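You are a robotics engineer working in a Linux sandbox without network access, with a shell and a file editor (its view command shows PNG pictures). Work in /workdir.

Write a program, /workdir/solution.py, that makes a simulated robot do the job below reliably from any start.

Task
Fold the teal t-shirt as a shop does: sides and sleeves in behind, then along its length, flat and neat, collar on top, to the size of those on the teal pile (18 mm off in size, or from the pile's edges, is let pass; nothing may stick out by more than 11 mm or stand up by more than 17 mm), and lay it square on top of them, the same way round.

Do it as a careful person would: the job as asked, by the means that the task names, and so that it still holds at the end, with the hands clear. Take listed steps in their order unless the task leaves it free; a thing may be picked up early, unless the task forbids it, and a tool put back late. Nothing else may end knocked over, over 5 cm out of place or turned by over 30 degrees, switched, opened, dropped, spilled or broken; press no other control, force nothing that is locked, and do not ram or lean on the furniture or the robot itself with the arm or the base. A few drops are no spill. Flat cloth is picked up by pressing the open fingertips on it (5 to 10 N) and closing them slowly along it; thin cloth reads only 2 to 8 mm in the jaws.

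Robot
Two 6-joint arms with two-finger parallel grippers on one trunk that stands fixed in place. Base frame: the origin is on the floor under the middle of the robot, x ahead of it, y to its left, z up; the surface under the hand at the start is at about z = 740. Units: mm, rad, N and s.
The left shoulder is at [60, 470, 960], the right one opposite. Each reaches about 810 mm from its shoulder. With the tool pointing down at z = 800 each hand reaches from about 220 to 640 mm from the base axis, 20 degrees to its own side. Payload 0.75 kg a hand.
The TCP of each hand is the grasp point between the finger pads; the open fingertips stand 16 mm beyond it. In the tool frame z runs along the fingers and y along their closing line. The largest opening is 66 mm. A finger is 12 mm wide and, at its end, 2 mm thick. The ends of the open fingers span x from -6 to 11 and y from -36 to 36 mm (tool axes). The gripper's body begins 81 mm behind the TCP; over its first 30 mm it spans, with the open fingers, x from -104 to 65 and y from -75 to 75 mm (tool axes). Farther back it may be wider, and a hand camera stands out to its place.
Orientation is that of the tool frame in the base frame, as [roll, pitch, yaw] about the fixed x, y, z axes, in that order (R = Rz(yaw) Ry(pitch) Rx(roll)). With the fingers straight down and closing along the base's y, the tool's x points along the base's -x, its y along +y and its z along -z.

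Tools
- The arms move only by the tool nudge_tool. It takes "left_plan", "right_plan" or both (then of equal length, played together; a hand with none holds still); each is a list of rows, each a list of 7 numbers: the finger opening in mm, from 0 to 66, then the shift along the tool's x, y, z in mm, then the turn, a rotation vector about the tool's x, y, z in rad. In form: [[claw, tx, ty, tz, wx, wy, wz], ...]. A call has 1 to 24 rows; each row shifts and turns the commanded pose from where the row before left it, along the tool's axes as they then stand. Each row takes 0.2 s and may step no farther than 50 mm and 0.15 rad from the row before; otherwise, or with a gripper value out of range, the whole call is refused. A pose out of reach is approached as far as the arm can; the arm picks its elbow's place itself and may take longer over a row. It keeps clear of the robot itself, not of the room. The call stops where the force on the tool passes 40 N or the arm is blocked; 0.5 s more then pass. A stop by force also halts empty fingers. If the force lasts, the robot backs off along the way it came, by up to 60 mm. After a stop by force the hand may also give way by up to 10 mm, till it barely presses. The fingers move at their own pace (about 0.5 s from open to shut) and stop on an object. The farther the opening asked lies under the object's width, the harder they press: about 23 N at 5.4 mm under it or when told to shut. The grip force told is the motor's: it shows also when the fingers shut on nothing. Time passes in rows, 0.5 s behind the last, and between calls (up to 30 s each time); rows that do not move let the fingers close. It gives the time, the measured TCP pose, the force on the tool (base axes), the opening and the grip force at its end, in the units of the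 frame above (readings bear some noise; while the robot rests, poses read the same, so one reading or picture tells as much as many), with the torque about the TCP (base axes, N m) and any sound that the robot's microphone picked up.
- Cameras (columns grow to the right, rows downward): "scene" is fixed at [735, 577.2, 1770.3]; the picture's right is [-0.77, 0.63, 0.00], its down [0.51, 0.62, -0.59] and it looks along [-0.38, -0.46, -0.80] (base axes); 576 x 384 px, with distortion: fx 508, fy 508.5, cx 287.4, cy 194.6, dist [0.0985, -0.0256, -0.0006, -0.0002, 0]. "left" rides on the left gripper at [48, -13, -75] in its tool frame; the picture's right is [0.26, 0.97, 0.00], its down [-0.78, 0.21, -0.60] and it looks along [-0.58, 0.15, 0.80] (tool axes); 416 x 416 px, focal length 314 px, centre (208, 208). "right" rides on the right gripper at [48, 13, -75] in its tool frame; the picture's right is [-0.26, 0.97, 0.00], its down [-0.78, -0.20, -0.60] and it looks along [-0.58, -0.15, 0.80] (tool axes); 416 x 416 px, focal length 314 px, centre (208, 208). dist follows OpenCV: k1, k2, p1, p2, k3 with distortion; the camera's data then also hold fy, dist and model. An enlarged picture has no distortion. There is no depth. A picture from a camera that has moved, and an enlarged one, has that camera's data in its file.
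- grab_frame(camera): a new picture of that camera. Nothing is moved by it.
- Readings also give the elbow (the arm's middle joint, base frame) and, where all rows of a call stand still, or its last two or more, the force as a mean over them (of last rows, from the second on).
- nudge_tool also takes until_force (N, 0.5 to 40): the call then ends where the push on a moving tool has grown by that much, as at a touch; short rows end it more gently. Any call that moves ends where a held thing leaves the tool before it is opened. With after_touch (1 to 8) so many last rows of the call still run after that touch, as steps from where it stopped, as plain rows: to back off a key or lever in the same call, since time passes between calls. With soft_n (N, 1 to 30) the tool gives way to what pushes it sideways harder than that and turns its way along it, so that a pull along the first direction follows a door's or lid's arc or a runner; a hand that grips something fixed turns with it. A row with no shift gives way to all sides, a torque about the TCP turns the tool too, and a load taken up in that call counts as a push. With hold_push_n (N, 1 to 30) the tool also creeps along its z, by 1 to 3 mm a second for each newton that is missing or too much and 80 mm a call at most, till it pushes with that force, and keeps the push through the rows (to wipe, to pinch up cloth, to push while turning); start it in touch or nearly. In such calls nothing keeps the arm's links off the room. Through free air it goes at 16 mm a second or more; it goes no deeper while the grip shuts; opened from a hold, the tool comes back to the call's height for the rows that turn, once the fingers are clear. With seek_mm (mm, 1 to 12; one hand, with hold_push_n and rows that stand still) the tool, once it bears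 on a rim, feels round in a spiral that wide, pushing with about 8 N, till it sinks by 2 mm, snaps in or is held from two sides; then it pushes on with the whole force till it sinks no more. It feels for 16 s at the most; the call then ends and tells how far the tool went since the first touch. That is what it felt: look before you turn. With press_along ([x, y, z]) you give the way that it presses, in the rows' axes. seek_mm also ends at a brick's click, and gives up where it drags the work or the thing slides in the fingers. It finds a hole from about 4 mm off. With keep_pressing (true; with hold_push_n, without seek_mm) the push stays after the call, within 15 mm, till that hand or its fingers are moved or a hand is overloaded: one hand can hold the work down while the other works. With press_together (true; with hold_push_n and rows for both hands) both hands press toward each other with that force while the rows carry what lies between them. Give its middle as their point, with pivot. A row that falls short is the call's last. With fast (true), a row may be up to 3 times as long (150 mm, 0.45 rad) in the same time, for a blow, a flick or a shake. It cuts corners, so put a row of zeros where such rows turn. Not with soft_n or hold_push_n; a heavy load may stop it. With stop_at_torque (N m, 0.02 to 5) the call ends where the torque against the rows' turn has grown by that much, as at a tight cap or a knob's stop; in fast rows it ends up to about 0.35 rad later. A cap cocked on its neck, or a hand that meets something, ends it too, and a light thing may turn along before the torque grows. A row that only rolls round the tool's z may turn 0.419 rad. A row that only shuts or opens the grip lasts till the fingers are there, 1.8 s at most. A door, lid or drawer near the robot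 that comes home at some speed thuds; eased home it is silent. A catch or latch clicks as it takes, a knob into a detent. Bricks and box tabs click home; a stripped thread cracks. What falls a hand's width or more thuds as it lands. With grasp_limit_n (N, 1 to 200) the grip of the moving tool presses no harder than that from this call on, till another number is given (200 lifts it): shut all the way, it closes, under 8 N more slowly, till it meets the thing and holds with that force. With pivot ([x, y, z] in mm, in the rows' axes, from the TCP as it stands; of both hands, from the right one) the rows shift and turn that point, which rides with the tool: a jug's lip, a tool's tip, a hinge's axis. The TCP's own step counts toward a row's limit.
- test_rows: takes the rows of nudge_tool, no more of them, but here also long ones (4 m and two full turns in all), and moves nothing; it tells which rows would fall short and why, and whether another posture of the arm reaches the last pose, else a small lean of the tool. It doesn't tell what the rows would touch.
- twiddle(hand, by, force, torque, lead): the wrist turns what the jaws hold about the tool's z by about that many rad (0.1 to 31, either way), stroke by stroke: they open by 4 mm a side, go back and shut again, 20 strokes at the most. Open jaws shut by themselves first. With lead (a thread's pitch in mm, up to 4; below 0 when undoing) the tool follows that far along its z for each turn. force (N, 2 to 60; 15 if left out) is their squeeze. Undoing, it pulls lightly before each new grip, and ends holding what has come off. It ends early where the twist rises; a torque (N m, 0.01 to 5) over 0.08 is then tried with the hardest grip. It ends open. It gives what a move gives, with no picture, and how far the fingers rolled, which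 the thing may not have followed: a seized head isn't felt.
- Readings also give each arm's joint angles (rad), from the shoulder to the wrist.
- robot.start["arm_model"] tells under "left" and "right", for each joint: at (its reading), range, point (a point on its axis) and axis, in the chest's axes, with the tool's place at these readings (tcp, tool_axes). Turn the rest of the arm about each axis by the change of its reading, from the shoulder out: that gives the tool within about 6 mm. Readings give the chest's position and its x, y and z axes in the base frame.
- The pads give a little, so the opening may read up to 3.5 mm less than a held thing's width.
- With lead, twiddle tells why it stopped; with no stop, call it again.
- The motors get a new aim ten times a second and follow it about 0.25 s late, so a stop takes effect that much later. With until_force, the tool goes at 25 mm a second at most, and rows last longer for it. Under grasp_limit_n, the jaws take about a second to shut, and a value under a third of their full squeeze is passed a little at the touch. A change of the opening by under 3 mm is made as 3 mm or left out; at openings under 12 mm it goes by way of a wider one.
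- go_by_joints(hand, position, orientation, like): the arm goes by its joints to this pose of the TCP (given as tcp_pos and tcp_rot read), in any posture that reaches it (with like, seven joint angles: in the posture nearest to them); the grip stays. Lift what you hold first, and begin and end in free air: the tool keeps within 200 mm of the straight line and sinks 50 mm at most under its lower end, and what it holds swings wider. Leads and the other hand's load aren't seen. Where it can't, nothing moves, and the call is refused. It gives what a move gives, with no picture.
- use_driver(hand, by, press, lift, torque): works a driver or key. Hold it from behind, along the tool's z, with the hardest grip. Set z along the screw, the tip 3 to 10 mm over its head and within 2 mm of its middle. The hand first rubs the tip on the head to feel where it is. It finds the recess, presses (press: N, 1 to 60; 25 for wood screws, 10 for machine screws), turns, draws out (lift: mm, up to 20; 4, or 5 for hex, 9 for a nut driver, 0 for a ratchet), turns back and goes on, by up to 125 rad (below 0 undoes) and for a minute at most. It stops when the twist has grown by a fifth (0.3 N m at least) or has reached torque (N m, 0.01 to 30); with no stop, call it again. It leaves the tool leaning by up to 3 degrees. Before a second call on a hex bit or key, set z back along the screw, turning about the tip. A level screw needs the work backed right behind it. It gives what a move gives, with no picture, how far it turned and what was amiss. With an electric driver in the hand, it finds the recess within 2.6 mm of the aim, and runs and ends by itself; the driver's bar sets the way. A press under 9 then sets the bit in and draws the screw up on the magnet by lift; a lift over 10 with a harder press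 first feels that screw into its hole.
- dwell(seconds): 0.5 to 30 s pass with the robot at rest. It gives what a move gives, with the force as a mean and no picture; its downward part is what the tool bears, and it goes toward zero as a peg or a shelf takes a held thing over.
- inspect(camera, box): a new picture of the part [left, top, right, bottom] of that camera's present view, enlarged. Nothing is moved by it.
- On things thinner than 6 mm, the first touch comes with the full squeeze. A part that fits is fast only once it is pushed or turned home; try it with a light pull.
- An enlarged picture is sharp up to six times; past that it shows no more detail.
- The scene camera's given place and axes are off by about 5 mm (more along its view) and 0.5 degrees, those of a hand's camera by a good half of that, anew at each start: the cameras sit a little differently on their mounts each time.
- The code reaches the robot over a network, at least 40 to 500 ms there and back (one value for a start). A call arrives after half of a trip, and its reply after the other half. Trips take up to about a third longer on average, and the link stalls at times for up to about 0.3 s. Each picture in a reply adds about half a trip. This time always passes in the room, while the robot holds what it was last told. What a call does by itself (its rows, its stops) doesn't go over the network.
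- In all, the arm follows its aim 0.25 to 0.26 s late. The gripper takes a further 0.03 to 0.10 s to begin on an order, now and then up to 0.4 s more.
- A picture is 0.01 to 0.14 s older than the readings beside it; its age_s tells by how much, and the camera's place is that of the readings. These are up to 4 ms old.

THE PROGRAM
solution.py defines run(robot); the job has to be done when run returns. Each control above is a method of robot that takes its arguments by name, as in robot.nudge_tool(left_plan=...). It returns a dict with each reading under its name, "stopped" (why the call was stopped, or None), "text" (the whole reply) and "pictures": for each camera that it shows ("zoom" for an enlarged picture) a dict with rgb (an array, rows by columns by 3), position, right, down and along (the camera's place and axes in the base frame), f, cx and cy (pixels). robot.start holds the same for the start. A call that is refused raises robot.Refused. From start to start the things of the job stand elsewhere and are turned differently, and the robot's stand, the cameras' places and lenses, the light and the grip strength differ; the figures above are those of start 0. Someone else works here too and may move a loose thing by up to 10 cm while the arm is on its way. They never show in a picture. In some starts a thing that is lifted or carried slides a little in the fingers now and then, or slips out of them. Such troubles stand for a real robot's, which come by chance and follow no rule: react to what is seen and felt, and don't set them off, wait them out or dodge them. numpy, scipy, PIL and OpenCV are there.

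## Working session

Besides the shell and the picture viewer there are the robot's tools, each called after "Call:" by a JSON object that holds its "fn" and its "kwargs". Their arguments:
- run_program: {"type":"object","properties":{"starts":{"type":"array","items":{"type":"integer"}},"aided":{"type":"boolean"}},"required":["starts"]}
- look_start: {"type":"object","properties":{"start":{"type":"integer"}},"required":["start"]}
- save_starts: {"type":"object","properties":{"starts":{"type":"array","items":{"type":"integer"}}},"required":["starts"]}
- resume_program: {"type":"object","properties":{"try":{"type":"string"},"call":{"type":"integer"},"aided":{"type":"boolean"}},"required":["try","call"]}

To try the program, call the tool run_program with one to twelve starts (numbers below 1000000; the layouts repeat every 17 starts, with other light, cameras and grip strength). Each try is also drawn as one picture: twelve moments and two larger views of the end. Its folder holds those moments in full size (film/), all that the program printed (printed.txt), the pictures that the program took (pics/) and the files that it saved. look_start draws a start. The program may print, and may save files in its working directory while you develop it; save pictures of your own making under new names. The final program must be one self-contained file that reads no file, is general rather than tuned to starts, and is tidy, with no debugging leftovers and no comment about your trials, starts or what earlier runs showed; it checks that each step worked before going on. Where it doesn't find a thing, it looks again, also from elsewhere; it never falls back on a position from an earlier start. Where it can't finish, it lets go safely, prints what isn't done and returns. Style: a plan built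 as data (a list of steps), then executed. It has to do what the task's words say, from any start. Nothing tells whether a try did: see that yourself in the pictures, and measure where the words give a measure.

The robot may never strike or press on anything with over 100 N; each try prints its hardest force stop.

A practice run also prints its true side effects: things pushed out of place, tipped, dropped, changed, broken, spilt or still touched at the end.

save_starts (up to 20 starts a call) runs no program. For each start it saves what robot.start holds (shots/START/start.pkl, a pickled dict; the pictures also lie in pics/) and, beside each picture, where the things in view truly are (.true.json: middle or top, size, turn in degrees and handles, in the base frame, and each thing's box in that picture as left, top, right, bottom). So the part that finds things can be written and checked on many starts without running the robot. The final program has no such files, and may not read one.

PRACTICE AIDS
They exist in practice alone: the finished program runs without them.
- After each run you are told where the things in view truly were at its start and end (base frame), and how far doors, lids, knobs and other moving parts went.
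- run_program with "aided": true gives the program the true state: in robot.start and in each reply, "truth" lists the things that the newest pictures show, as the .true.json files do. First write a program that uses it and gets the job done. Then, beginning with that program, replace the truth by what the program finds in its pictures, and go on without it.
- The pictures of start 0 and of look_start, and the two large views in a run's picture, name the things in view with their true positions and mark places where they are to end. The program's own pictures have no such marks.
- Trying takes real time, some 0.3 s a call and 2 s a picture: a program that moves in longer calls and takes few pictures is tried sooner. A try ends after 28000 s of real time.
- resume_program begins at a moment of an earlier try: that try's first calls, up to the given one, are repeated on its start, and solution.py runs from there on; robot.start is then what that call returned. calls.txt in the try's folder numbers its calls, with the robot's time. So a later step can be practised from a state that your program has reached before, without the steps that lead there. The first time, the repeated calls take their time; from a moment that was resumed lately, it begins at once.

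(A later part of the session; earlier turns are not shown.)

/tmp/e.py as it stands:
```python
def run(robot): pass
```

```bash
cd /workdir; cat d3/e.py
```

```text
# ---------------------------------------------------------------- the steps

OVERVIEW = [((340, 215, 1260), (340, 100), 1.57), ((450, 215, 1230), (610, 100), 1.57)]
SURVEY = [((300, 250, 1250), (450, 200), -2.4), ((330, 300, 1150), (480, 250), 0), ((450, 250, 1050), (500, 300), 0),
          ((330, 520, 1200), (480, 560), 0), ((400, 500, 1250), (450, 520), 1.7), ((330, 330, 1250), (480, 200), 1.57)] + OVERVIEW
STRIP_EDGE, STRIP_TURN = np.array([279., 102.]), 0.145


class Job:
    """What the steps share: the arms, the pile's place and where it belongs, and the shirt as last seen."""

    def __init__(self, robot):
        self.arms = Arms(robot)
        self.pile = self.home = self.shirt = None
        self.first_way, self.regrasps, self.on_pile = (0, 1), 1, False

    def sweep(self, stations, middle=0.):
        """Views from the left hand's stations and their mirror images for the right hand."""
        views = []
        for (x, y, z), (to_x, to_y), down in stations:
            views += self.arms.look(**{h: looking(h, [x, middle + s * y, z], [to_x, middle + s * to_y], s * down)
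                                       for h, s in SIDE.items()})
        return views

    def find_shirt(self, views, height=0.):
        pieces = Map(views, height).pieces(footprint(self.pile, 18))
        expect(pieces, 'the shirt is not in sight')
        self.shirt = pieces[0]
        return self.shirt

    def overview(self, middle=0., height=0., name='o'):
        order = -1 if self.arms.where('left')[0] > 430 else 1
        views = self.sweep(OVERVIEW[::order], middle)
        record(self, views, name, middle)  # DEV
        return self.find_shirt(views, height)

    def find_pile(self, near, turned=0.):
        """Looks down on the pile, again if it is not where it was expected; it may have turned less than meant."""
        for _ in range(3):
            views = self.arms.look(right=looking_down('right', near[:2]))
            pieces = Map(views, PILE_TOP + (11 if self.on_pile else -5)).pieces(least=15000)
            expect(pieces, 'the pile is not in sight')
            turns = near[2] + np.arange(min(-turned, 0) - 0.3, max(-turned, 0) + 0.3, 0.025)
            self.pile, fit = fit_pile(np.any([piece.mask for piece in pieces], 0), near, turns, 7 * self.on_pile)
            record_pile(self, views, fit)  # DEV
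            if np.linalg.norm((self.pile - near)[:2]) < 45:
                break
            near, turned = self.pile, 0.
        expect(fit > 0.3, 'the pile is not in sight')
        return views

    def slide_pile(self, goal, weights, fence):
        for count in range(6):
            off = off_goal(self.pile, goal, weights)[0]
            if off < 15 + 2 * count:
                break
            push, cost = next_push(self.pile, goal, weights, fence)
            log('PUSH', self.pile.round(2), goal.round(2), round(off), 'cost', round(cost), push.places[-1, 0].round(2))  # DEV
            if off < 30 and cost > 1.5 * off - 8:
                break
            push_pile(self.arms, push)
            self.find_pile(push.places[-1, 0], push.places[-1, 0, 2] - self.pile[2])
        return off_goal(self.pile, goal, weights)[0]


def survey(job):
    """Calibrates the arms on the table's marks, and finds the pile and the shirt."""
    views = []
    for middle in (0., -120., 120.):
        views += job.sweep(SURVEY if not views else SURVEY[3:], middle)
        agreeing = [job.arms.calibration.fit(views, reach) for reach in (70, 16)][-1]
        log(agreeing)  # DEV
        for piece in Map(views, PILE_TOP - 5).pieces():
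            emblem = piece.emblem()
            if emblem is not None:
                place, size = piece.box(angle_of(piece.middle - emblem))
                log('PIECE', place.round(2), size.round(), round(piece.area / size.prod(), 2))  # DEV
                if np.abs(size / 2 - PILE_HALF).max() < 22 and piece.area > 0.8 * size.prod():
                    job.pile = place
        if job.pile is not None and min(agreeing.values()) >= 40:
            break
    draw(views, 'm0.png')  # DEV
    expect(job.pile is not None, 'the teal pile is not in sight')
    job.find_shirt(views[-6:])


def tip_pose(hand, shirt, toward, depth):
    tip, out = shirt.tip(toward)
    yaws = sorted((angle_of(out), angle_of(-out)), key=lambda yaw: abs(wrap(yaw - azimuth(hand, tip))))
    return pinch_pose(hand, tip - depth * out, yaws)


def take_tip(job, hand, toward, viewpoint, depth=20., shirt=None):
    """Pinches the shirt where it reaches farthest that way, looking anew before each further try."""
    for extra in (0, 8, 16, 40):
        q = tip_pose(hand, shirt or job.find_shirt(job.arms.look(**{hand: viewpoint})), toward, depth + extra)
        shirt = None
        if q is not None:
            job.arms.pinch(44., 7., **{hand: q})
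            if job.arms.holds(hand):
                return
            job.arms.release([hand], OPEN)
    raise Trouble('the fingers did not get a corner of the shirt')


def take_corner(job):
    """The left hand takes the shirt by an outer point."""
    ways = [w for w in (job.first_way, (0, 1), (-1, 1), (-1, 0), (1, 0)) if tip_pose('left', job.shirt, w, 20) is not None]
    expect(ways, 'the shirt lies out of reach')
    tip = job.shirt.tip(ways[0])[0]
    viewpoint = looking('left', [max(tip[0] - 60, 270), tip[1] + 50, 1020], tip)
    job.arms.move(left=viewpoint, right=looking('right', [380, -330, 1100], [420, -100]))
    take_tip(job, 'left', ways[0], viewpoint)


def take_diagonal(job):
    """Hung by one point and trailed aside, the shirt ends in its farthest corner, which the other hand takes."""
    arms, holder = job.arms, 'left'
    for _ in range(job.regrasps):
        free, s = OTHER[holder], SIDE[holder]
        if arms.gap[free] == 0:
            arms.release([free], OPEN, rise=40)
        arms.carry(**{holder: [arms.aim(holder, 150) + shift([-20, -s * 40]), aloft(holder, [350, -s * 50, 1200]),
                               aloft(holder, [320, -s * 110, 1355])],
                      free: [looking(free, [380, -s * 380, 1100], [420, -s * 150])] * 3})
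        viewpoint = looking(free, [360, -s * 130, 1080], [380, -s * 30])
        trail = ((320, -110, 1300), (340, 60, 1235), (380, 220, 1110), (400, 390, 960))
        arms.carry(**{holder: [aloft(holder, [x, s * y, z]) for x, y, z in trail],
                      free: [arms.aim(free)] * 2 + [looking(free, [380, -s * 250, 1080], [400, -s * 60]), viewpoint]})
        take_tip(job, free, (0, -s), viewpoint, 24.)
        holder = free
    arms.carry(**{holder: arms.aim(holder, 150), OTHER[holder]: aloft(OTHER[holder], [380, -SIDE[holder] * 350, 1080])})


def take_sleeves(job):
    """Laid out by its diagonal, the shirt trails its free sleeve near the hand that has the hem, which changes over."""
    arms, middle = job.arms, 115.
    stations = ((330, 1190), (280, 1160), (290, 1110), (420, 1040), (590, 870))
    arms.carry(**{h: [aloft(h, [x, middle + s * 245, z]) for x, z in stations] for h, s in SIDE.items()})
    for hand in ('right', 'left'):
        s = SIDE[hand]
        viewpoint = looking(hand, [350, middle + s * 225, 1130], [380, middle + s * 105])
        arms.move(gaps={hand: OPEN}, **{hand: [arms.aim(hand), arms.aim(hand), arms.aim(hand, 100) + shift([-30, 0]), viewpoint]})
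        shirt = job.find_shirt([arms.view(hand)])
        record(job, KEPT_VIEWS[-1:], 'm2')  # DEV
        if hand == 'left' or shirt.tip((-1, 0))[0][1] < middle + 10:
            take_tip(job, hand, (-1, s * 0.36), viewpoint, shirt=shirt)
            break
        take_tip(job, hand, (0.7, -1), looking(hand, [500, -180, 1080], [530, -80]), 24.)
    other = OTHER[hand]
    arms.carry(**{hand: arms.aim(hand, 230) + shift([0, -80 if hand == 'right' else 0]),
                  other: aloft(other, [500, 280 if other == 'left' else -210, 1020], -0.9 * SIDE[other])})


def side_by_side(middle, half, height, turned=0., inward=0.3):
    line = way(np.pi / 2 + turned)
    return {h: fingers_at(h, np.array(middle) + s * half * line, height, turned - s * np.pi / 2, -s * inward * line)
            for h, s in SIDE.items()}


def lay_by_sleeves(job):
    """Lays the shirt down away from the robot, so that its hem lies flat in front."""
    y = np.clip(job.pile[1] + 415, 0, 40)
    stations = ((380, 205, 470), (250, 225, 460))
    job.arms.carry(**path(*[side_by_side((x, y), half, height) for x, half, height in stations]))
    job.arms.carry(**path(*[side_by_side((x, y), 225, height) for x, height in ((250, 400), (400, 290), (560, 120), (625, 25))]))
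    job.arms.release(HANDS, 44.)
    shirt = job.overview(name='m4')
    width = np.linalg.norm(shirt.tip((-1, 1))[0] - shirt.tip((-1, -1))[0])
    log('M4', round(width), shirt.area, shirt.tip((-1, 1))[0], shirt.tip((-1, -1))[0])  # DEV
    expect(290 < width < 385 and shirt.area > 103000, 'the hem does not lie spread')


def pinch_near(hand, xy, inward, yaw, **options):
    """The pose for a pinch at xy, or as little farther inward as the arm needs."""
    for depth in (0, 6, 12, 20, 30):
        q = pinch_pose(hand, xy + depth * inward, [yaw], most_turn=0.5, **options)
        if q is not None:
            log('TAKE', hand, xy.round(), round(yaw, 2), depth, q.round(2))  # DEV
            return q
    raise Trouble('the cloth lies out of reach')


def lay_by_hem(job):
    """Hangs the shirt by the corners of its hem and lays it down toward the robot, flat with the collar away."""
    arms = job.arms
    corners = {h: job.shirt.tip((-1, s))[0] for h, s in SIDE.items()}
    line = unit(corners['left'] - corners['right'])
    up = -across(line)
    arms.grasp(34., {h: pinch_near(h, corners[h] + 17 * up - 14 * s * line, up, angle_of(-s * line)) for h, s in SIDE.items()},
               dict.fromkeys(HANDS, 8 * up))
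    half = Pair(arms).span / 2 + 4
    rising = (((340, 0), half - 4, 170), ((480, 0), half, 380), ((620, -4), half, 485), ((722, -8), half, 475, -0.06))
    arms.carry(rest=2, **path(*[side_by_side(*station) for station in rising]))
    sinking = ((665, 425), (570, 360), (470, 280), (380, 180), (308, 82), (281, 32))
    arms.carry(**path(*[side_by_side((x, 56 - 0.088 * x), half, height, -0.085) for x, height in sinking]))
    arms.move(25, **side_by_side((270, 32), half, 6, -0.085, 0.15))
    arms.release(HANDS, 46., (-14, 0))
    shirt = job.overview(15., name='m5')
    hem, along = body_of(shirt)
    widths = np.diff(shirt.edges(hem, along, np.arange(40, 250, 30)), axis=0)[0]
    length, emblem = shirt.span(hem, along)[1], shirt.emblem()
    log('M5', hem.round(), along.round(3), widths.round(), round(length), None if emblem is None else spin(emblem - hem, -angle_of(along)).round())  # DEV
    expect(np.abs(widths - 348).max() < 32 and 435 < length < 505, 'the shirt does not lie flat')
    if emblem is None:
        job.first_way = (-1, -1)
    expect(emblem is not None, 'the shirt lies face down')
    expect(np.abs(spin(emblem - hem, -angle_of(along)) - [length - 168, 0]).max() < 25, 'the shirt does not lie straight')


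def body_of(shirt):
    """The middle of the spread shirt's hem, and the way from there to its collar."""
    middle, along = shirt.axis(shirt.middle, way(-0.08), np.arange(-170, 1, 10))
    return middle + along * shirt.span(middle, along, 120)[0], along


def tuck_first_side(job):
    """Hangs the shirt by the line of the first fold, turns it across and lays it down over that side and sleeve."""
    arms, width = job.arms, V['sw']
    hem, along = body_of(job.shirt)
    right = -across(along)
    at_hem, at_collar = (hem + right * (half - 9) for half in V['halves'])
    ends = job.shirt.span(at_hem, along, 6)[0] + 18, job.shirt.span(at_collar, along, 6)[1] - 21
    poses = {'left': pinch_near('left', at_hem + along * ends[0], along, angle_of(along)),
             'right': pinch_near('right', at_collar + along * ends[1], -along, angle_of(along))}
    arms.grasp(width, poses, {'left': 6 * along, 'right': -6 * along}, least=2.3)
    pair, out, heading = Pair(arms), way(STRIP_TURN), np.pi / 2 + STRIP_TURN
    end = STRIP_EDGE + out * (width / 2 + 5)
    arms.carry(rest=3, **path(pair(pair.middle + [3, 10], pair.heading, 70, keep=1),
                              pair(pair.middle + [5, 45], pair.heading - 0.3, 180, keep=0.5),
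                              pair((480, 25), heading + 0.65, 300), pair((575, 110), heading + 0.2, 378),
                              pair(end + 338 * out, heading, 366, slack=-3)))

    def laying(ahead, height):
        return pair(end + ahead * out, heading, height, min(0.35, V['lean1'] + ahead / 300), (0, -0.4 * (ahead < 200)), slack=-3)

    arms.carry(38, **path(*[laying(*p) for p in ((310, 305), (250, 238), (195, 168), (160, 125), (95, 70), (50, 35))]))
    arms.move(25, **path(laying(14, 16), laying(0, 10)))
    arms.settle(**laying(0, 10))
    arms.release(HANDS, width + 4, -out * V['wipe1'])
    shirt = job.overview(STRIP_EDGE[1], 3., name='f0')
    edge, along = near_edge_of(shirt)
    far, near = shirt.edges(edge, along, np.arange(-180, 201, 20))
    emblem = shirt.emblem()
    log('F0', edge.round(), along.round(3), near.round(), (near - far)[-9:].round(), shirt.span(edge, along).round(), None if emblem is None else spin(emblem - edge, -angle_of(along)).round())  # DEV
    expect(emblem is not None and np.abs(near).max() < 20 and np.abs(far[-8:] + 275).max() < 40, 'the first side is not tucked in well')


def near_edge_of(shirt):
    return shirt.axis(STRIP_EDGE + 100 * way(STRIP_TURN), way(np.pi / 2 + STRIP_TURN), np.arange(-170, 171, 10), (0, 1))


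def tuck_second_side(job):
    """Lifts the line of the second fold until that side and sleeve hang, and lays it back over them."""
    arms, width = job.arms, V['sw']
    edge, along = near_edge_of(job.shirt)
    out = -across(along)
    at_hem, at_collar = (edge + out * (2 * half - 15) for half in V['halves'])
    ends = job.shirt.span(at_hem, along, 6)[1] - 18, job.shirt.span(at_collar, along, 6)[0] + 21
    poses = {'left': pinch_near('left', at_hem + along * ends[0], -along, angle_of(-along)),
             'right': pinch_near('right', at_collar + along * ends[1], along, angle_of(along))}
    arms.grasp(width, poses, {'left': -6 * along, 'right': 6 * along}, least=2.3)
    pair = Pair(arms)
    end = pair.middle - out * ((pair.middle - (at_hem + at_collar) / 2) @ out + V['short'])

    def over(back, height):
        return pair(end - back * out, pair.heading, height, keep=1., slack=-3)

    arms.carry(35, rest=2, **path(over(18, 42), over(53, 95), over(98, 133), over(128, V['apex'])))
    arms.carry(28, **path(*[over(back, height) for back, height in ((124, 112), (87, 66), (47, 34), (13, 16), (0, 10))]))
    arms.settle(**over(0, 10))
    arms.release(HANDS, width + 4, out * V['wipe2'])
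    shirt = job.overview(STRIP_EDGE[1], 6., name='f1')
    collar, along = strip_of(shirt, along)
    widths = np.diff(shirt.edges(collar, along, np.arange(50, 451, 25)), axis=0)[0]
    emblem = shirt.emblem()
    log('F1', collar.round(), along.round(3), widths.round(), shirt.span(collar, along).round(), None if emblem is None else spin(emblem - collar, -angle_of(along)).round())  # DEV
    expect(emblem is not None and 150 < widths.min() and widths.max() < 250, 'the second side is not tucked in well')


def strip_of(shirt, along):
    """The middle of the strip's collar end, and the way from there along the strip."""
    half = np.diff(shirt.span(shirt.middle, along))[0] / 2 - 45
    middle, along = shirt.axis(shirt.middle, along, np.linspace(-half, half, 30))
    return middle + along * shirt.span(middle, along)[0], along


def fetch_pile(job):
    """Slides the pile up to the strip's collar, where both hands reach it."""
    collar, along = strip_of(job.shirt, way(np.pi / 2 + STRIP_TURN))
    job.arms.move(left=parked('left'), right=job.arms.aim('right'))
    job.find_pile(job.pile)
    job.home = job.pile if job.home is None else job.home
    beside, line = collar - along * (PILE_HALF[1] + 15), across(along)
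    goal = np.append(beside + line * (V['px'] - beside[0]) / line[0], V['pa'])
    off = job.slide_pile(goal, np.array([0.9, 0.9, 75]), (collar, along))
    log('FETCHED', job.pile.round(2), goal.round(2), round(off))  # DEV
    expect(off < 40, 'the pile did not come near enough')
    if ((footprint(job.pile, 0) & job.shirt.mask).sum() > 20):
        log('TOUCH')  # DEV


def fold_onto_pile(job):
    """Hangs the strip by the line of its cross fold and lays it on the pile with the collar on top."""
    arms, width, place, top, chest, name = job.arms, V['lw'], job.pile, PILE_TOP, V['chest'], 'g1'
    collar, along = strip_of(job.shirt, way(np.pi / 2 + STRIP_TURN))
    line = -across(along)
    right, left = job.shirt.edges(collar, along, chest + np.arange(-40, 1, 10)).mean(1)
    crease, half = collar + along * chest - line * (right + left) / 2, V['half']
    leans = {'left': np.arccos((2 * half - 58) / 142) - 0.75, 'right': 0.72}
    poses = {h: pinch_near(h, crease + s * half * line, -s * line, angle_of(-s * line) + V['loff'] * (s > 0), height=4., least_lean=leans[h])
             for h, s in SIDE.items()}
    lean = leans['left']
    arms.move(gaps=dict.fromkeys(HANDS, width), **{h: poses[h] + shift(s * 40 * line, 150) for h, s in SIDE.items()})
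    arms.grasp(width, poses, {h: s * 3 * line for h, s in SIDE.items()}, V['lpush'], least=4.6)
    pair, forward = Pair(arms), way(place[2])
    skew, length = wrap(pair.heading - angle_of(line)), (pair.middle - collar) @ along
    heading = place[2] + np.pi / 2 + 0.7 * skew
    end = place[:2] - forward * (length / 2 - 20) + across(forward) * ((pair.middle - crease) @ line)
    log('FOLD', 'skew', round(skew, 3), 'length', round(length), 'half', round(half), 'lean', round(lean, 2), 'end', end.round())  # DEV

    def both(middle, heading, height, forward=0., slack=V['slack']):
        reached = -pair(middle, heading, height, forward, (lean, lean), slack=slack)['left'][3:5] @ way(heading)
        return pair(middle, heading, height, forward, (lean, max(reached, leans['right'])), slack=slack)

    toward = -along * V['peel'] if np.cos(pair.heading - heading) > 0.5 else 0. * along
    hang = next((d for d in range(V['hang'], 200, -4) if reaches('left', both(end + forward * d, heading, top + 252)['left'])), 200)
    log('HANG', hang)  # DEV
    hanging = both(end + forward * hang, heading, top + 252)
    arms.carry(35, **path(*[both(pair.middle + toward * share, pair.heading, height, slack=8) for share, height in ((0.2, 60), (0.7, 170), (1, 260))]))
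    arms.carry(35, **path(both((pair.middle + toward + end + forward * hang) / 2, (pair.heading + heading) / 2, top + 265, slack=8),
                          both(end + forward * hang, heading, top + 252, slack=8)))
    arms.settle(**hanging)
    zoom(arms.robot, name + 'h', at(end + forward * hang, top + 130), (80, 75))  # DEV
    tilt = next((t for t in np.arange(V['flean'], -0.3, -0.05) if reaches('left', both(end - 22 * forward, heading, top + 15, t)['left'])), -0.3)
    log('TILT', round(tilt, 2))  # DEV
    lags = arms.lags(**hanging)
    stations = [both(end + forward * hang * share, heading, top + height, max(tilt, 0.35 * share))
                for share, height in ((0.89, 203), (0.64, 138), (0.36, 74), (0.16, 38))]
    arms.carry(30, **{h: [q + lags[h] * [1, 1, 0.5, 0, 0, 0] for q in qs] for h, qs in path(*stations).items()})
    job.on_pile = top > 0
    for _ in range(2):
        arms.settle(**both(end, heading, top + V['plow'], tilt))
    arms.release(HANDS, V['lgap'], -forward * V['lwipe'])
    arms.move(**{h: [arms.aim(h, 40) + shift([30, s * 70]), aloft(h, [380, place[1] + s * 260, 1080])] for h, s in SIDE.items()})
    views = job.find_pile(place)
    record_packet(job, views, place, PILE_TOP, 'g1')  # DEV
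    job.seen_off, job.pile = job.pile - place, place


def return_pile(job):
    """Slides the pile back to where it stood."""
    off = job.slide_pile(job.home, np.array([0.8, 0.8, 60]), (np.array([0., 60.]), way(np.pi / 2)))
    job.arms.move(**{h: parked(h) for h in HANDS})
    expect(off < 35, 'the pile is not back in its place')


def start_over(job):
    """Leaves the shirt loose in the middle of the table, the hands empty and the pile in its place."""
    arms = job.arms
    holder = next((h for h in HANDS if arms.holds(h)), None)
    free = [h for h in HANDS if h != holder]
    arms.release(free, OPEN, rise=90)
    arms.move(**{h: parked(h) for h in free})
    if holder is None and job.on_pile:
        holder, spot = 'right', job.pile[:2] + spin(np.array([70., 60.]), job.pile[2])
        arms.grasp(50., {holder: pinch_near(holder, spot, -way(job.pile[2]), job.pile[2], height=PILE_TOP + 8)},
                   {holder: -20 * way(job.pile[2])})
    if holder:
        lowering = ((340, -60, 1300), (320, 60, 1340), (350, 70, 1150), (370, 110, 960), (380, 190, 830))
        arms.move(**{holder: [arms.aim(holder, 100)] + [aloft(holder, p) for p in lowering]})
        arms.release([holder], OPEN)
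    job.on_pile, job.regrasps = False, 2
    job.overview(40., name='r')
    if job.home is not None:
        return_pile(job)


# ---------------------------------------------------------------- the plan

PLAN = [('take the shirt by a corner', take_corner),
        ('take the opposite corner', take_diagonal),
        ('take both sleeves', take_sleeves),
        ('lay the shirt out by its sleeves', lay_by_sleeves),
        ('lay it flat by its hem', lay_by_hem),
        ('tuck in the first side and sleeve', tuck_first_side),
        ('tuck in the second side and sleeve', tuck_second_side),
        ('slide the pile within reach', fetch_pile),
        ('fold the shirt along its length onto the pile', fold_onto_pile),
        ('slide the pile back', return_pile)]


def run(robot):
    choose_variant(robot)  # DEV
    job = Job(robot)
    survey(job)
    for attempt in range(3):
        try:
            if attempt:
                start_over(job)
            for name, step in PLAN:
                log('STEP', name)  # DEV
                step(job)
                job.first_way = (0.45, 1)
            break
        except Trouble as trouble:
            print(f'{name}: {trouble}')
            log('TROUBLE', name, trouble)  # DEV
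            if job.arms.reading['time_s'] > 200:
                break
        except Exception:  # DEV
            import traceback; log('CRASH', traceback.format_exc()); break  # DEV
    finish(job)  # DEV
```

```bash
cd /workdir; cat d3/b.py; cat g.py errs.py pushes.py; ls; ls tries 2>/dev/null | tail -15
```

```text
# ---------------------------------------------------------------- seeing

CELL = 2.
CORNER = np.array([100., -900.])
MAP_SHAPE = (420, 760)
FINGER_OUTLINES = ([(0, 95), (126, 92), (126, 156), (0, 382)], [(308, 141), (416, 204), (416, 416), (328, 416), (285, 190)])
TABLE_TINT = np.array([0.35, -0.4])
EMBLEM_RADIUS = 42.


def place_of(cells):
    return CORNER + CELL * np.asarray(cells, float)


MAP = place_of(np.moveaxis(np.indices(MAP_SHAPE), 0, -1)).astype(np.float32)


def disc(radius):
    size = 2 * int(round(radius / CELL)) + 1
    return cv2.getStructuringElement(cv2.MORPH_ELLIPSE, (size, size))


def grown(mask, radius):
    return cv2.dilate(mask.astype(np.uint8), disc(radius)) > 0


def shrunk(mask, radius):
    return cv2.erode(mask.astype(np.uint8), disc(radius), borderValue=0) > 0


def blurred(image, sigma, mask=None):
    if mask is None:
        return cv2.GaussianBlur(image.astype(np.float32), (0, 0), sigma)
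    return blurred(image * mask, sigma) / (blurred(mask, sigma) + 1e-4)


class View:
    """A picture of a hand's camera, with its colours as red and blue against green, and its light."""

    def __init__(self, hand, picture, q):
        self.hand, self.joints, self.read_tcp = hand, joints(hand, q), q[:3]
        self.eye = np.array(picture['position'], float)
        self.rot = np.column_stack([picture[k] for k in ('right', 'down', 'along')]).astype(float)
        self.mount = axes(q).T @ (self.eye - q[:3]), axes(q).T @ self.rot
        self.focal, self.centre = float(picture['f']), np.array([picture['cx'], picture['cy']], float) - 0.5
        self.rgb = np.asarray(picture['rgb'])  # DEV
        clear = np.ones(picture['rgb'].shape[:2], np.uint8)
        for outline in FINGER_OUTLINES:
            cv2.fillPoly(clear, [np.array(outline, np.int32)], 0)
        self.clear = clear if hand == 'left' else clear[:, ::-1].copy()
        logs = np.log(blurred(np.asarray(picture['rgb']), 0.7) + 4)
        self.colours = np.dstack([logs[..., 0] - logs[..., 1], logs[..., 2] - logs[..., 1], logs[..., 1]])
        brown = (self.clear > 0) & (np.abs(self.colours[..., :2] - TABLE_TINT).max(2) < 0.17) & (logs[..., 1] > 3.9)
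        if brown.mean() > 0.08:
            self.colours[..., :2] -= (np.median(self.colours[brown, :2], axis=0) - TABLE_TINT).astype(np.float32)

    def pixels(self, xy, height=0.):
        d = (xy - self.eye[:2]).astype(np.float32) @ self.rot[:2].astype(np.float32)
        d += ((TABLE + height - self.eye[2]) * self.rot[2]).astype(np.float32)
        return np.where(d[..., 2:] > 1, d[..., :2] / np.maximum(d[..., 2:], 1) * self.focal + self.centre, -9).astype(np.float32)

    def rays(self, xy):
        pixels = self.pixels(xy)
        return np.column_stack([(pixels - self.centre) / self.focal, np.ones(len(pixels))])

    def from_above(self, height=0.):
        """Red, blue and light as maps of the plane at that height, and where the maps are filled."""
        pixels = self.pixels(MAP, height)
        colours = cv2.remap(self.colours, pixels, None, cv2.INTER_LINEAR, borderMode=cv2.BORDER_REPLICATE)
        steep = np.linalg.norm(MAP - self.eye[:2].astype(np.float32), axis=2) < 1.5 * (self.eye[2] - TABLE - height)
        return (*cv2.split(colours), (cv2.remap(self.clear, pixels, None, cv2.INTER_NEAREST) > 0) & steep)


def is_table(red, blue):
    return (np.abs(red - TABLE_TINT[0]) < 0.13) & (np.abs(blue - TABLE_TINT[1]) < 0.2)


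def is_card(red, blue, light):
    return (red < -0.05) & (blue > -0.06) & (light > 4.2)


def is_teal(red, blue):
    return (red < 0.05) & (blue < -0.1 - 0.4 * np.maximum(red + 0.15, 0)) & (blue > -0.6)


def marks_of(view):
    """Scratches on the table and creases in flat card as a map, and the cells where they stand out."""
    red, blue, light, seen = view.from_above()
    fine = light - 3.2 - cv2.medianBlur(np.clip(light * 100 - 320, 0, 255).astype(np.uint8), 11).astype(np.float32) / 100
    marks = np.zeros(MAP_SHAPE, np.float32)
    for flat, sign in ((is_table(red, blue), 1), (is_card(red, blue, light), -1)):
        flat = shrunk(grown(flat & seen, 4), 12)
        if flat.sum() > 500:
            relief = (fine - blurred(fine, 5, flat)) * sign
            marks += np.clip(relief / (1.48 * np.median(np.abs(relief[flat]))) - 1, 0, 7) * flat
    strength = cv2.cornerMinEigenVal(marks, 5)
    cells = np.argwhere((strength == cv2.dilate(strength, disc(14))) & (strength > 0.15))
    return marks, cells[np.argsort(-strength[tuple(cells.T)])[:50]], seen


def matches(a, b, reach, half=12):
    """Pairs of places on the maps of two views that show the same marks."""
    span, found = half + int(reach / CELL), []
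    wide_a, wide_b = np.pad(a[0], span), np.pad(b[0], span)
    for i, j in a[1][b[2][tuple(a[1].T)]]:
        patch = wide_a[i + span - half:i + span + half + 1, j + span - half:j + span + half + 1]
        window = wide_b[i:i + 2 * span + 1, j:j + 2 * span + 1]
        energy = cv2.boxFilter(window ** 2, -1, patch.shape, normalize=False)[half:-half, half:-half]
        score = cv2.matchTemplate(window, patch, cv2.TM_CCORR) / np.sqrt((energy + 20) * ((patch ** 2).sum() + 20))
        u, v = np.unravel_index(score.argmax(), score.shape)
        if score[u, v] > 0.5 and 0 < min(u, v) and max(u, v) < len(score) - 1:
            peak = [(s[0] - s[2]) / (2 * (s[0] - 2 * s[1] + s[2]) - 1e-9) for s in (score[u - 1:u + 2, v], score[u, v - 1:v + 2])]
            found.append([i, j, i + u + peak[0] + half - span, j + v + peak[1] + half - span])
    found = np.array(found, np.float32).reshape(-1, 2, 2)
    if len(found) >= 5:
        fit, good = cv2.estimateAffine2D(found[:, 0].copy(), found[:, 1].copy(), ransacReprojThreshold=2.2)
        if fit is not None and good.sum() >= 5 and np.abs(fit[:, :2] - np.eye(2)).max() < 0.25:
            return place_of(found[good[:, 0] > 0])
    return found[:0]


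class Calibration:
    """Each arm's joint offsets and camera mount, found from marks that several views have in common."""
    SPREAD = np.array([*np.radians([1., .6, .6, 3., 2., 2., .3, .3, .3]), 2., 2., 2.])

    def __init__(self):
        self.values = np.zeros((2, 12))

    def offsets(self, hand):
        return (self.values[HANDS.index(hand)] * self.SPREAD)[:6]

    def cameras(self, views, values):
        own = values[[HANDS.index(v.hand) for v in views]] * self.SPREAD
        tcp, rot = tool_at(np.array([SHOULDER[v.hand] for v in views]), np.array([v.joints for v in views]) + own[:, :6])
        eye = tcp + np.einsum('nij,nj->ni', rot, np.array([v.mount[0] for v in views]) + own[:, 9:])
        return tcp, eye, rot @ turn(own[:, 6:9]) @ np.array([v.mount[1] for v in views])

    def correct(self, views):
        for view, _, eye, rot in zip(views, *self.cameras(views, self.values)):
            view.eye, view.rot = eye, rot

    def fit(self, views, reach):
        """Refines the values and returns, for each hand, how many marks agree with them."""
        marks, owners, rays = [marks_of(v) for v in views], [], []
        for a in range(len(views)):
            for b in range(a):
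                found = matches(marks[a], marks[b], reach)
                owners += [(a, b)] * len(found)
                rays += list(zip(views[a].rays(found[:, 0]), views[b].rays(found[:, 1])))
        if not owners:
            return dict.fromkeys(HANDS, 0)
        owners, rays, read = np.array(owners), np.array(rays), np.array([v.read_tcp for v in views])

        def misfit(values, loose):
            tcp, eye, rot = self.cameras(views, values.reshape(2, 12))
            ray, eye = np.einsum('nkij,nkj->nki', rot[owners], rays), eye[owners]
            hit = eye[..., :2] + ray[..., :2] * (TABLE + 0.5 - eye[..., 2:]) / ray[..., 2:]
            gap = hit[:, 0] - hit[:, 1]
            gap = gap / np.sqrt(1 + np.linalg.norm(gap, axis=1, keepdims=True) / loose) / loose ** 0.5
            return np.concatenate([gap.ravel(), values, (tcp - read).ravel() / 15])

        for loose in (6., 1.):
            result = optimize.least_squares(misfit, self.values.ravel(), args=(loose,), loss='soft_l1', max_nfev=12)
            self.values = result.x.reshape(2, 12)
        self.correct(views)
        agree = np.linalg.norm(result.fun[:2 * len(owners)].reshape(-1, 2), axis=1) < 1.3
        log('  calib', len(owners), agree.sum(), np.degrees(self.offsets('left')).round(1), np.degrees(self.offsets('right')).round(1))  # DEV
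        return {h: int(np.isin(owners[agree], [k for k, v in enumerate(views) if v.hand == h]).any(1).sum()) for h in HANDS}


class Map:
    """What several views show of the plane at one height, each place taken from the steepest view."""

    def __init__(self, views, height=0.):
        self.red, blue, light, weights = (np.zeros(MAP_SHAPE, np.float32) for _ in range(4))
        for view in views:
            *layers, seen = view.from_above(height)
            off = np.linalg.norm(MAP - view.eye[:2].astype(np.float32), axis=2)
            weight = seen / (off + 0.35 * (view.eye[2] - TABLE))
            better = weight > weights
            for ours, new in zip((self.red, blue, light, weights), (*layers, weight)):
                ours[better] = new[better]
        self.teal = grown(shrunk((weights > 0) & is_teal(self.red, blue) & (light < 5.45), 4), 4)
        self.cloth = ndimage.binary_fill_holes(shrunk(grown(self.teal, 6), 6))

    def pieces(self, without=False, least=4000.):
        """The separate pieces of teal cloth, the largest first."""
        count, labels, stats, _ = cv2.connectedComponentsWithStats((self.cloth & ~np.asarray(without)).astype(np.uint8))
        order = sorted(range(1, count), key=lambda k: -stats[k, 4])
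        masks = [labels == k for k in order if stats[k, 4] * CELL ** 2 > least]
        return [Shape(mask, mask & ~self.teal) for mask in masks if np.median(self.red[mask]) < -0.12]


class Shape:
    """A piece of cloth as the map shows it."""

    def __init__(self, mask, ink):
        self.mask, self.ink, self.points = mask, ink, MAP[mask].astype(float)
        self.middle, self.area = self.points.mean(0), mask.sum() * CELL ** 2
        contours = cv2.findContours(mask.astype(np.uint8), cv2.RETR_EXTERNAL, cv2.CHAIN_APPROX_NONE)[0]
        self.outline = place_of(max(contours, key=len)[:, 0, ::-1])

    def tip(self, toward):
        """Where the cloth reaches farthest that way, and the way that it points there."""
        reach = self.outline @ unit(toward)
        tip = self.outline[reach > reach.max() - 3].mean(0)
        tip = self.outline[np.linalg.norm(self.outline - tip, axis=1).argmin()]
        return tip, unit(tip - self.points[np.linalg.norm(self.points - tip, axis=1) < 45].mean(0))

    def span(self, origin, along, breadth=1e4):
        """From where to where the cloth lies on a line, or in a band round it."""
        offsets = self.points - origin
        lengths = (offsets @ along)[np.abs(offsets @ across(along)) < breadth]
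        expect(len(lengths) > 20, 'the cloth does not lie where it was laid')
        return np.percentile(lengths, [0.2, 99.8])

    def edges(self, origin, along, stations):
        """How far the right and the left edge lie to the left of a line, at these lengths along it."""
        return np.array([self.span(origin + along * length, across(along), 4) for length in stations]).T

    def axis(self, origin, along, stations, weights=(0.5, 0.5)):
        """The line that runs with the edges: half way between them, or with other weights nearer to one."""
        for _ in range(3):
            slope, offset = np.polyfit(stations, np.array(weights) @ self.edges(origin, along, stations), 1)
            origin, along = origin + across(along) * offset, way(angle_of(along) + np.arctan(slope))
        return origin, along

    def box(self, near_angle):
        """The least box round the cloth: its place and turn, and its size."""
        middle, size, degrees = cv2.minAreaRect(self.outline.astype(np.float32))
        quarters = np.round((near_angle - np.radians(degrees)) / (np.pi / 2))
        return np.array([*middle, np.radians(degrees) + quarters * np.pi / 2]), np.array(size[::-1] if quarters % 2 else size)

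    def emblem(self):
        """The middle of the round print on the chest, or None if it does not show."""
        stamp = disc(EMBLEM_RADIUS).astype(np.float32)
        share = cv2.filter2D(self.ink.astype(np.float32), -1, stamp / stamp.sum())
        return MAP[share > share.max() - 0.04].mean(0).astype(float) if share.max() > 0.4 else None


import sys,cv2,numpy as np,os
run=sys.argv[1]; starts=sys.argv[2].split(','); names=sys.argv[3].split(','); H=int(sys.argv[4]) if len(sys.argv)>4 else 300
rows=[]
for s in starts:
    row=[]
    for n in names:
        im=cv2.imread(f'/workdir/runs/{run}_start{s}/{n}.png')
        if im is None: continue
        if im.shape[:2]==(420,760): im=im[70:390,90:500]
        im=cv2.resize(im,(im.shape[1]*H//im.shape[0],H),interpolation=cv2.INTER_AREA); cv2.putText(im,f'{s} {n}',(3,12),0,0.45,(0,255,255)); row.append(im)
    if row: rows.append(np.hstack(row))
cols=int(sys.argv[5]) if len(sys.argv)>5 else 1
W=max(r.shape[1] for r in rows); rows=[np.pad(r,((0,0),(0,W-r.shape[1]),(0,0))) for r in rows]
while len(rows)%cols: rows.append(rows[0]*0)
cv2.imwrite('/tmp/a.png',np.vstack([np.hstack(rows[k:k+cols]) for k in range(0,len(rows),cols)]))
import sys,re
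ON=False
for l in open(f'/workdir/runs/{sys.argv[1]}/log.txt'):
    if l.startswith(('STEP','TAKE','PAIR','PUSH','PILE','  SLAB','   pinch','   RECL','TROUBLE')):
        if len(sys.argv)<3 or ON: print(l.rstrip()[:110])
    m=re.match(r' t ([\d.]+) (.*?)\|',l); 
    if m:
        t=float(m[1]); ON=len(sys.argv)<3 or float(sys.argv[2])<=t<=float(sys.argv[3])
        if ON: print(t,m[2].strip()[:14],*[re.sub(r'\s+',' ',p.replace('.]',']').replace('. ',' ').replace('[ ','[').replace(',','').replace('gap ','g').replace('err ','e')).strip() for p in l.split('|')[1:]])
    elif 'ON' not in globals(): ON=False
import sys,re,subprocess
for s in sys.argv[2].split(','):
    print('==',s); on=False; slab=[]
    for l in open(f'/workdir/runs/{sys.argv[1]}_start{s}/log.txt'):
        if l.startswith('STEP'): on='slide' in l
        if not on: continue
        c=lambda t:re.sub(r'\s+',' ',t.replace('.]',']').replace('. ',' ').replace('[ ','[').replace(',','').replace('.0 ',' ').replace('.0]',']')).strip()
        if l.startswith(('PUSH','FETCH','TOUCH')): print(c(l)); slab=[]
        if l.startswith('PILE'): print('   ',c(l),end=' '); 
        if 'SLAB' in l: print(c(l)[4:],end=' ' if len(slab)%2==0 else '\n'); slab.append(1)
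        if len(sys.argv)>3:
            m=re.match(r' t ([\d.]+) (.*?)\| r (.*?) gap',l)
            if m and float(m[3].split(']')[0].split()[-1].rstrip('.'))<800: print('     ',m[1],'STOP'*('stopped' in l),c(m[3]).replace('err ','e'))
            if 'NOTE' in l: print('      ',l[58:170].strip())
__pycache__
b.sh
d2
d3
dev
errs.py
g.py
gaps.py
ld.py
m3.sh
mk.sh
mock.py
mont.py
pics
pushes.py
r.py
runs
shots
sim
solution.py
start0
t_fit.py
```

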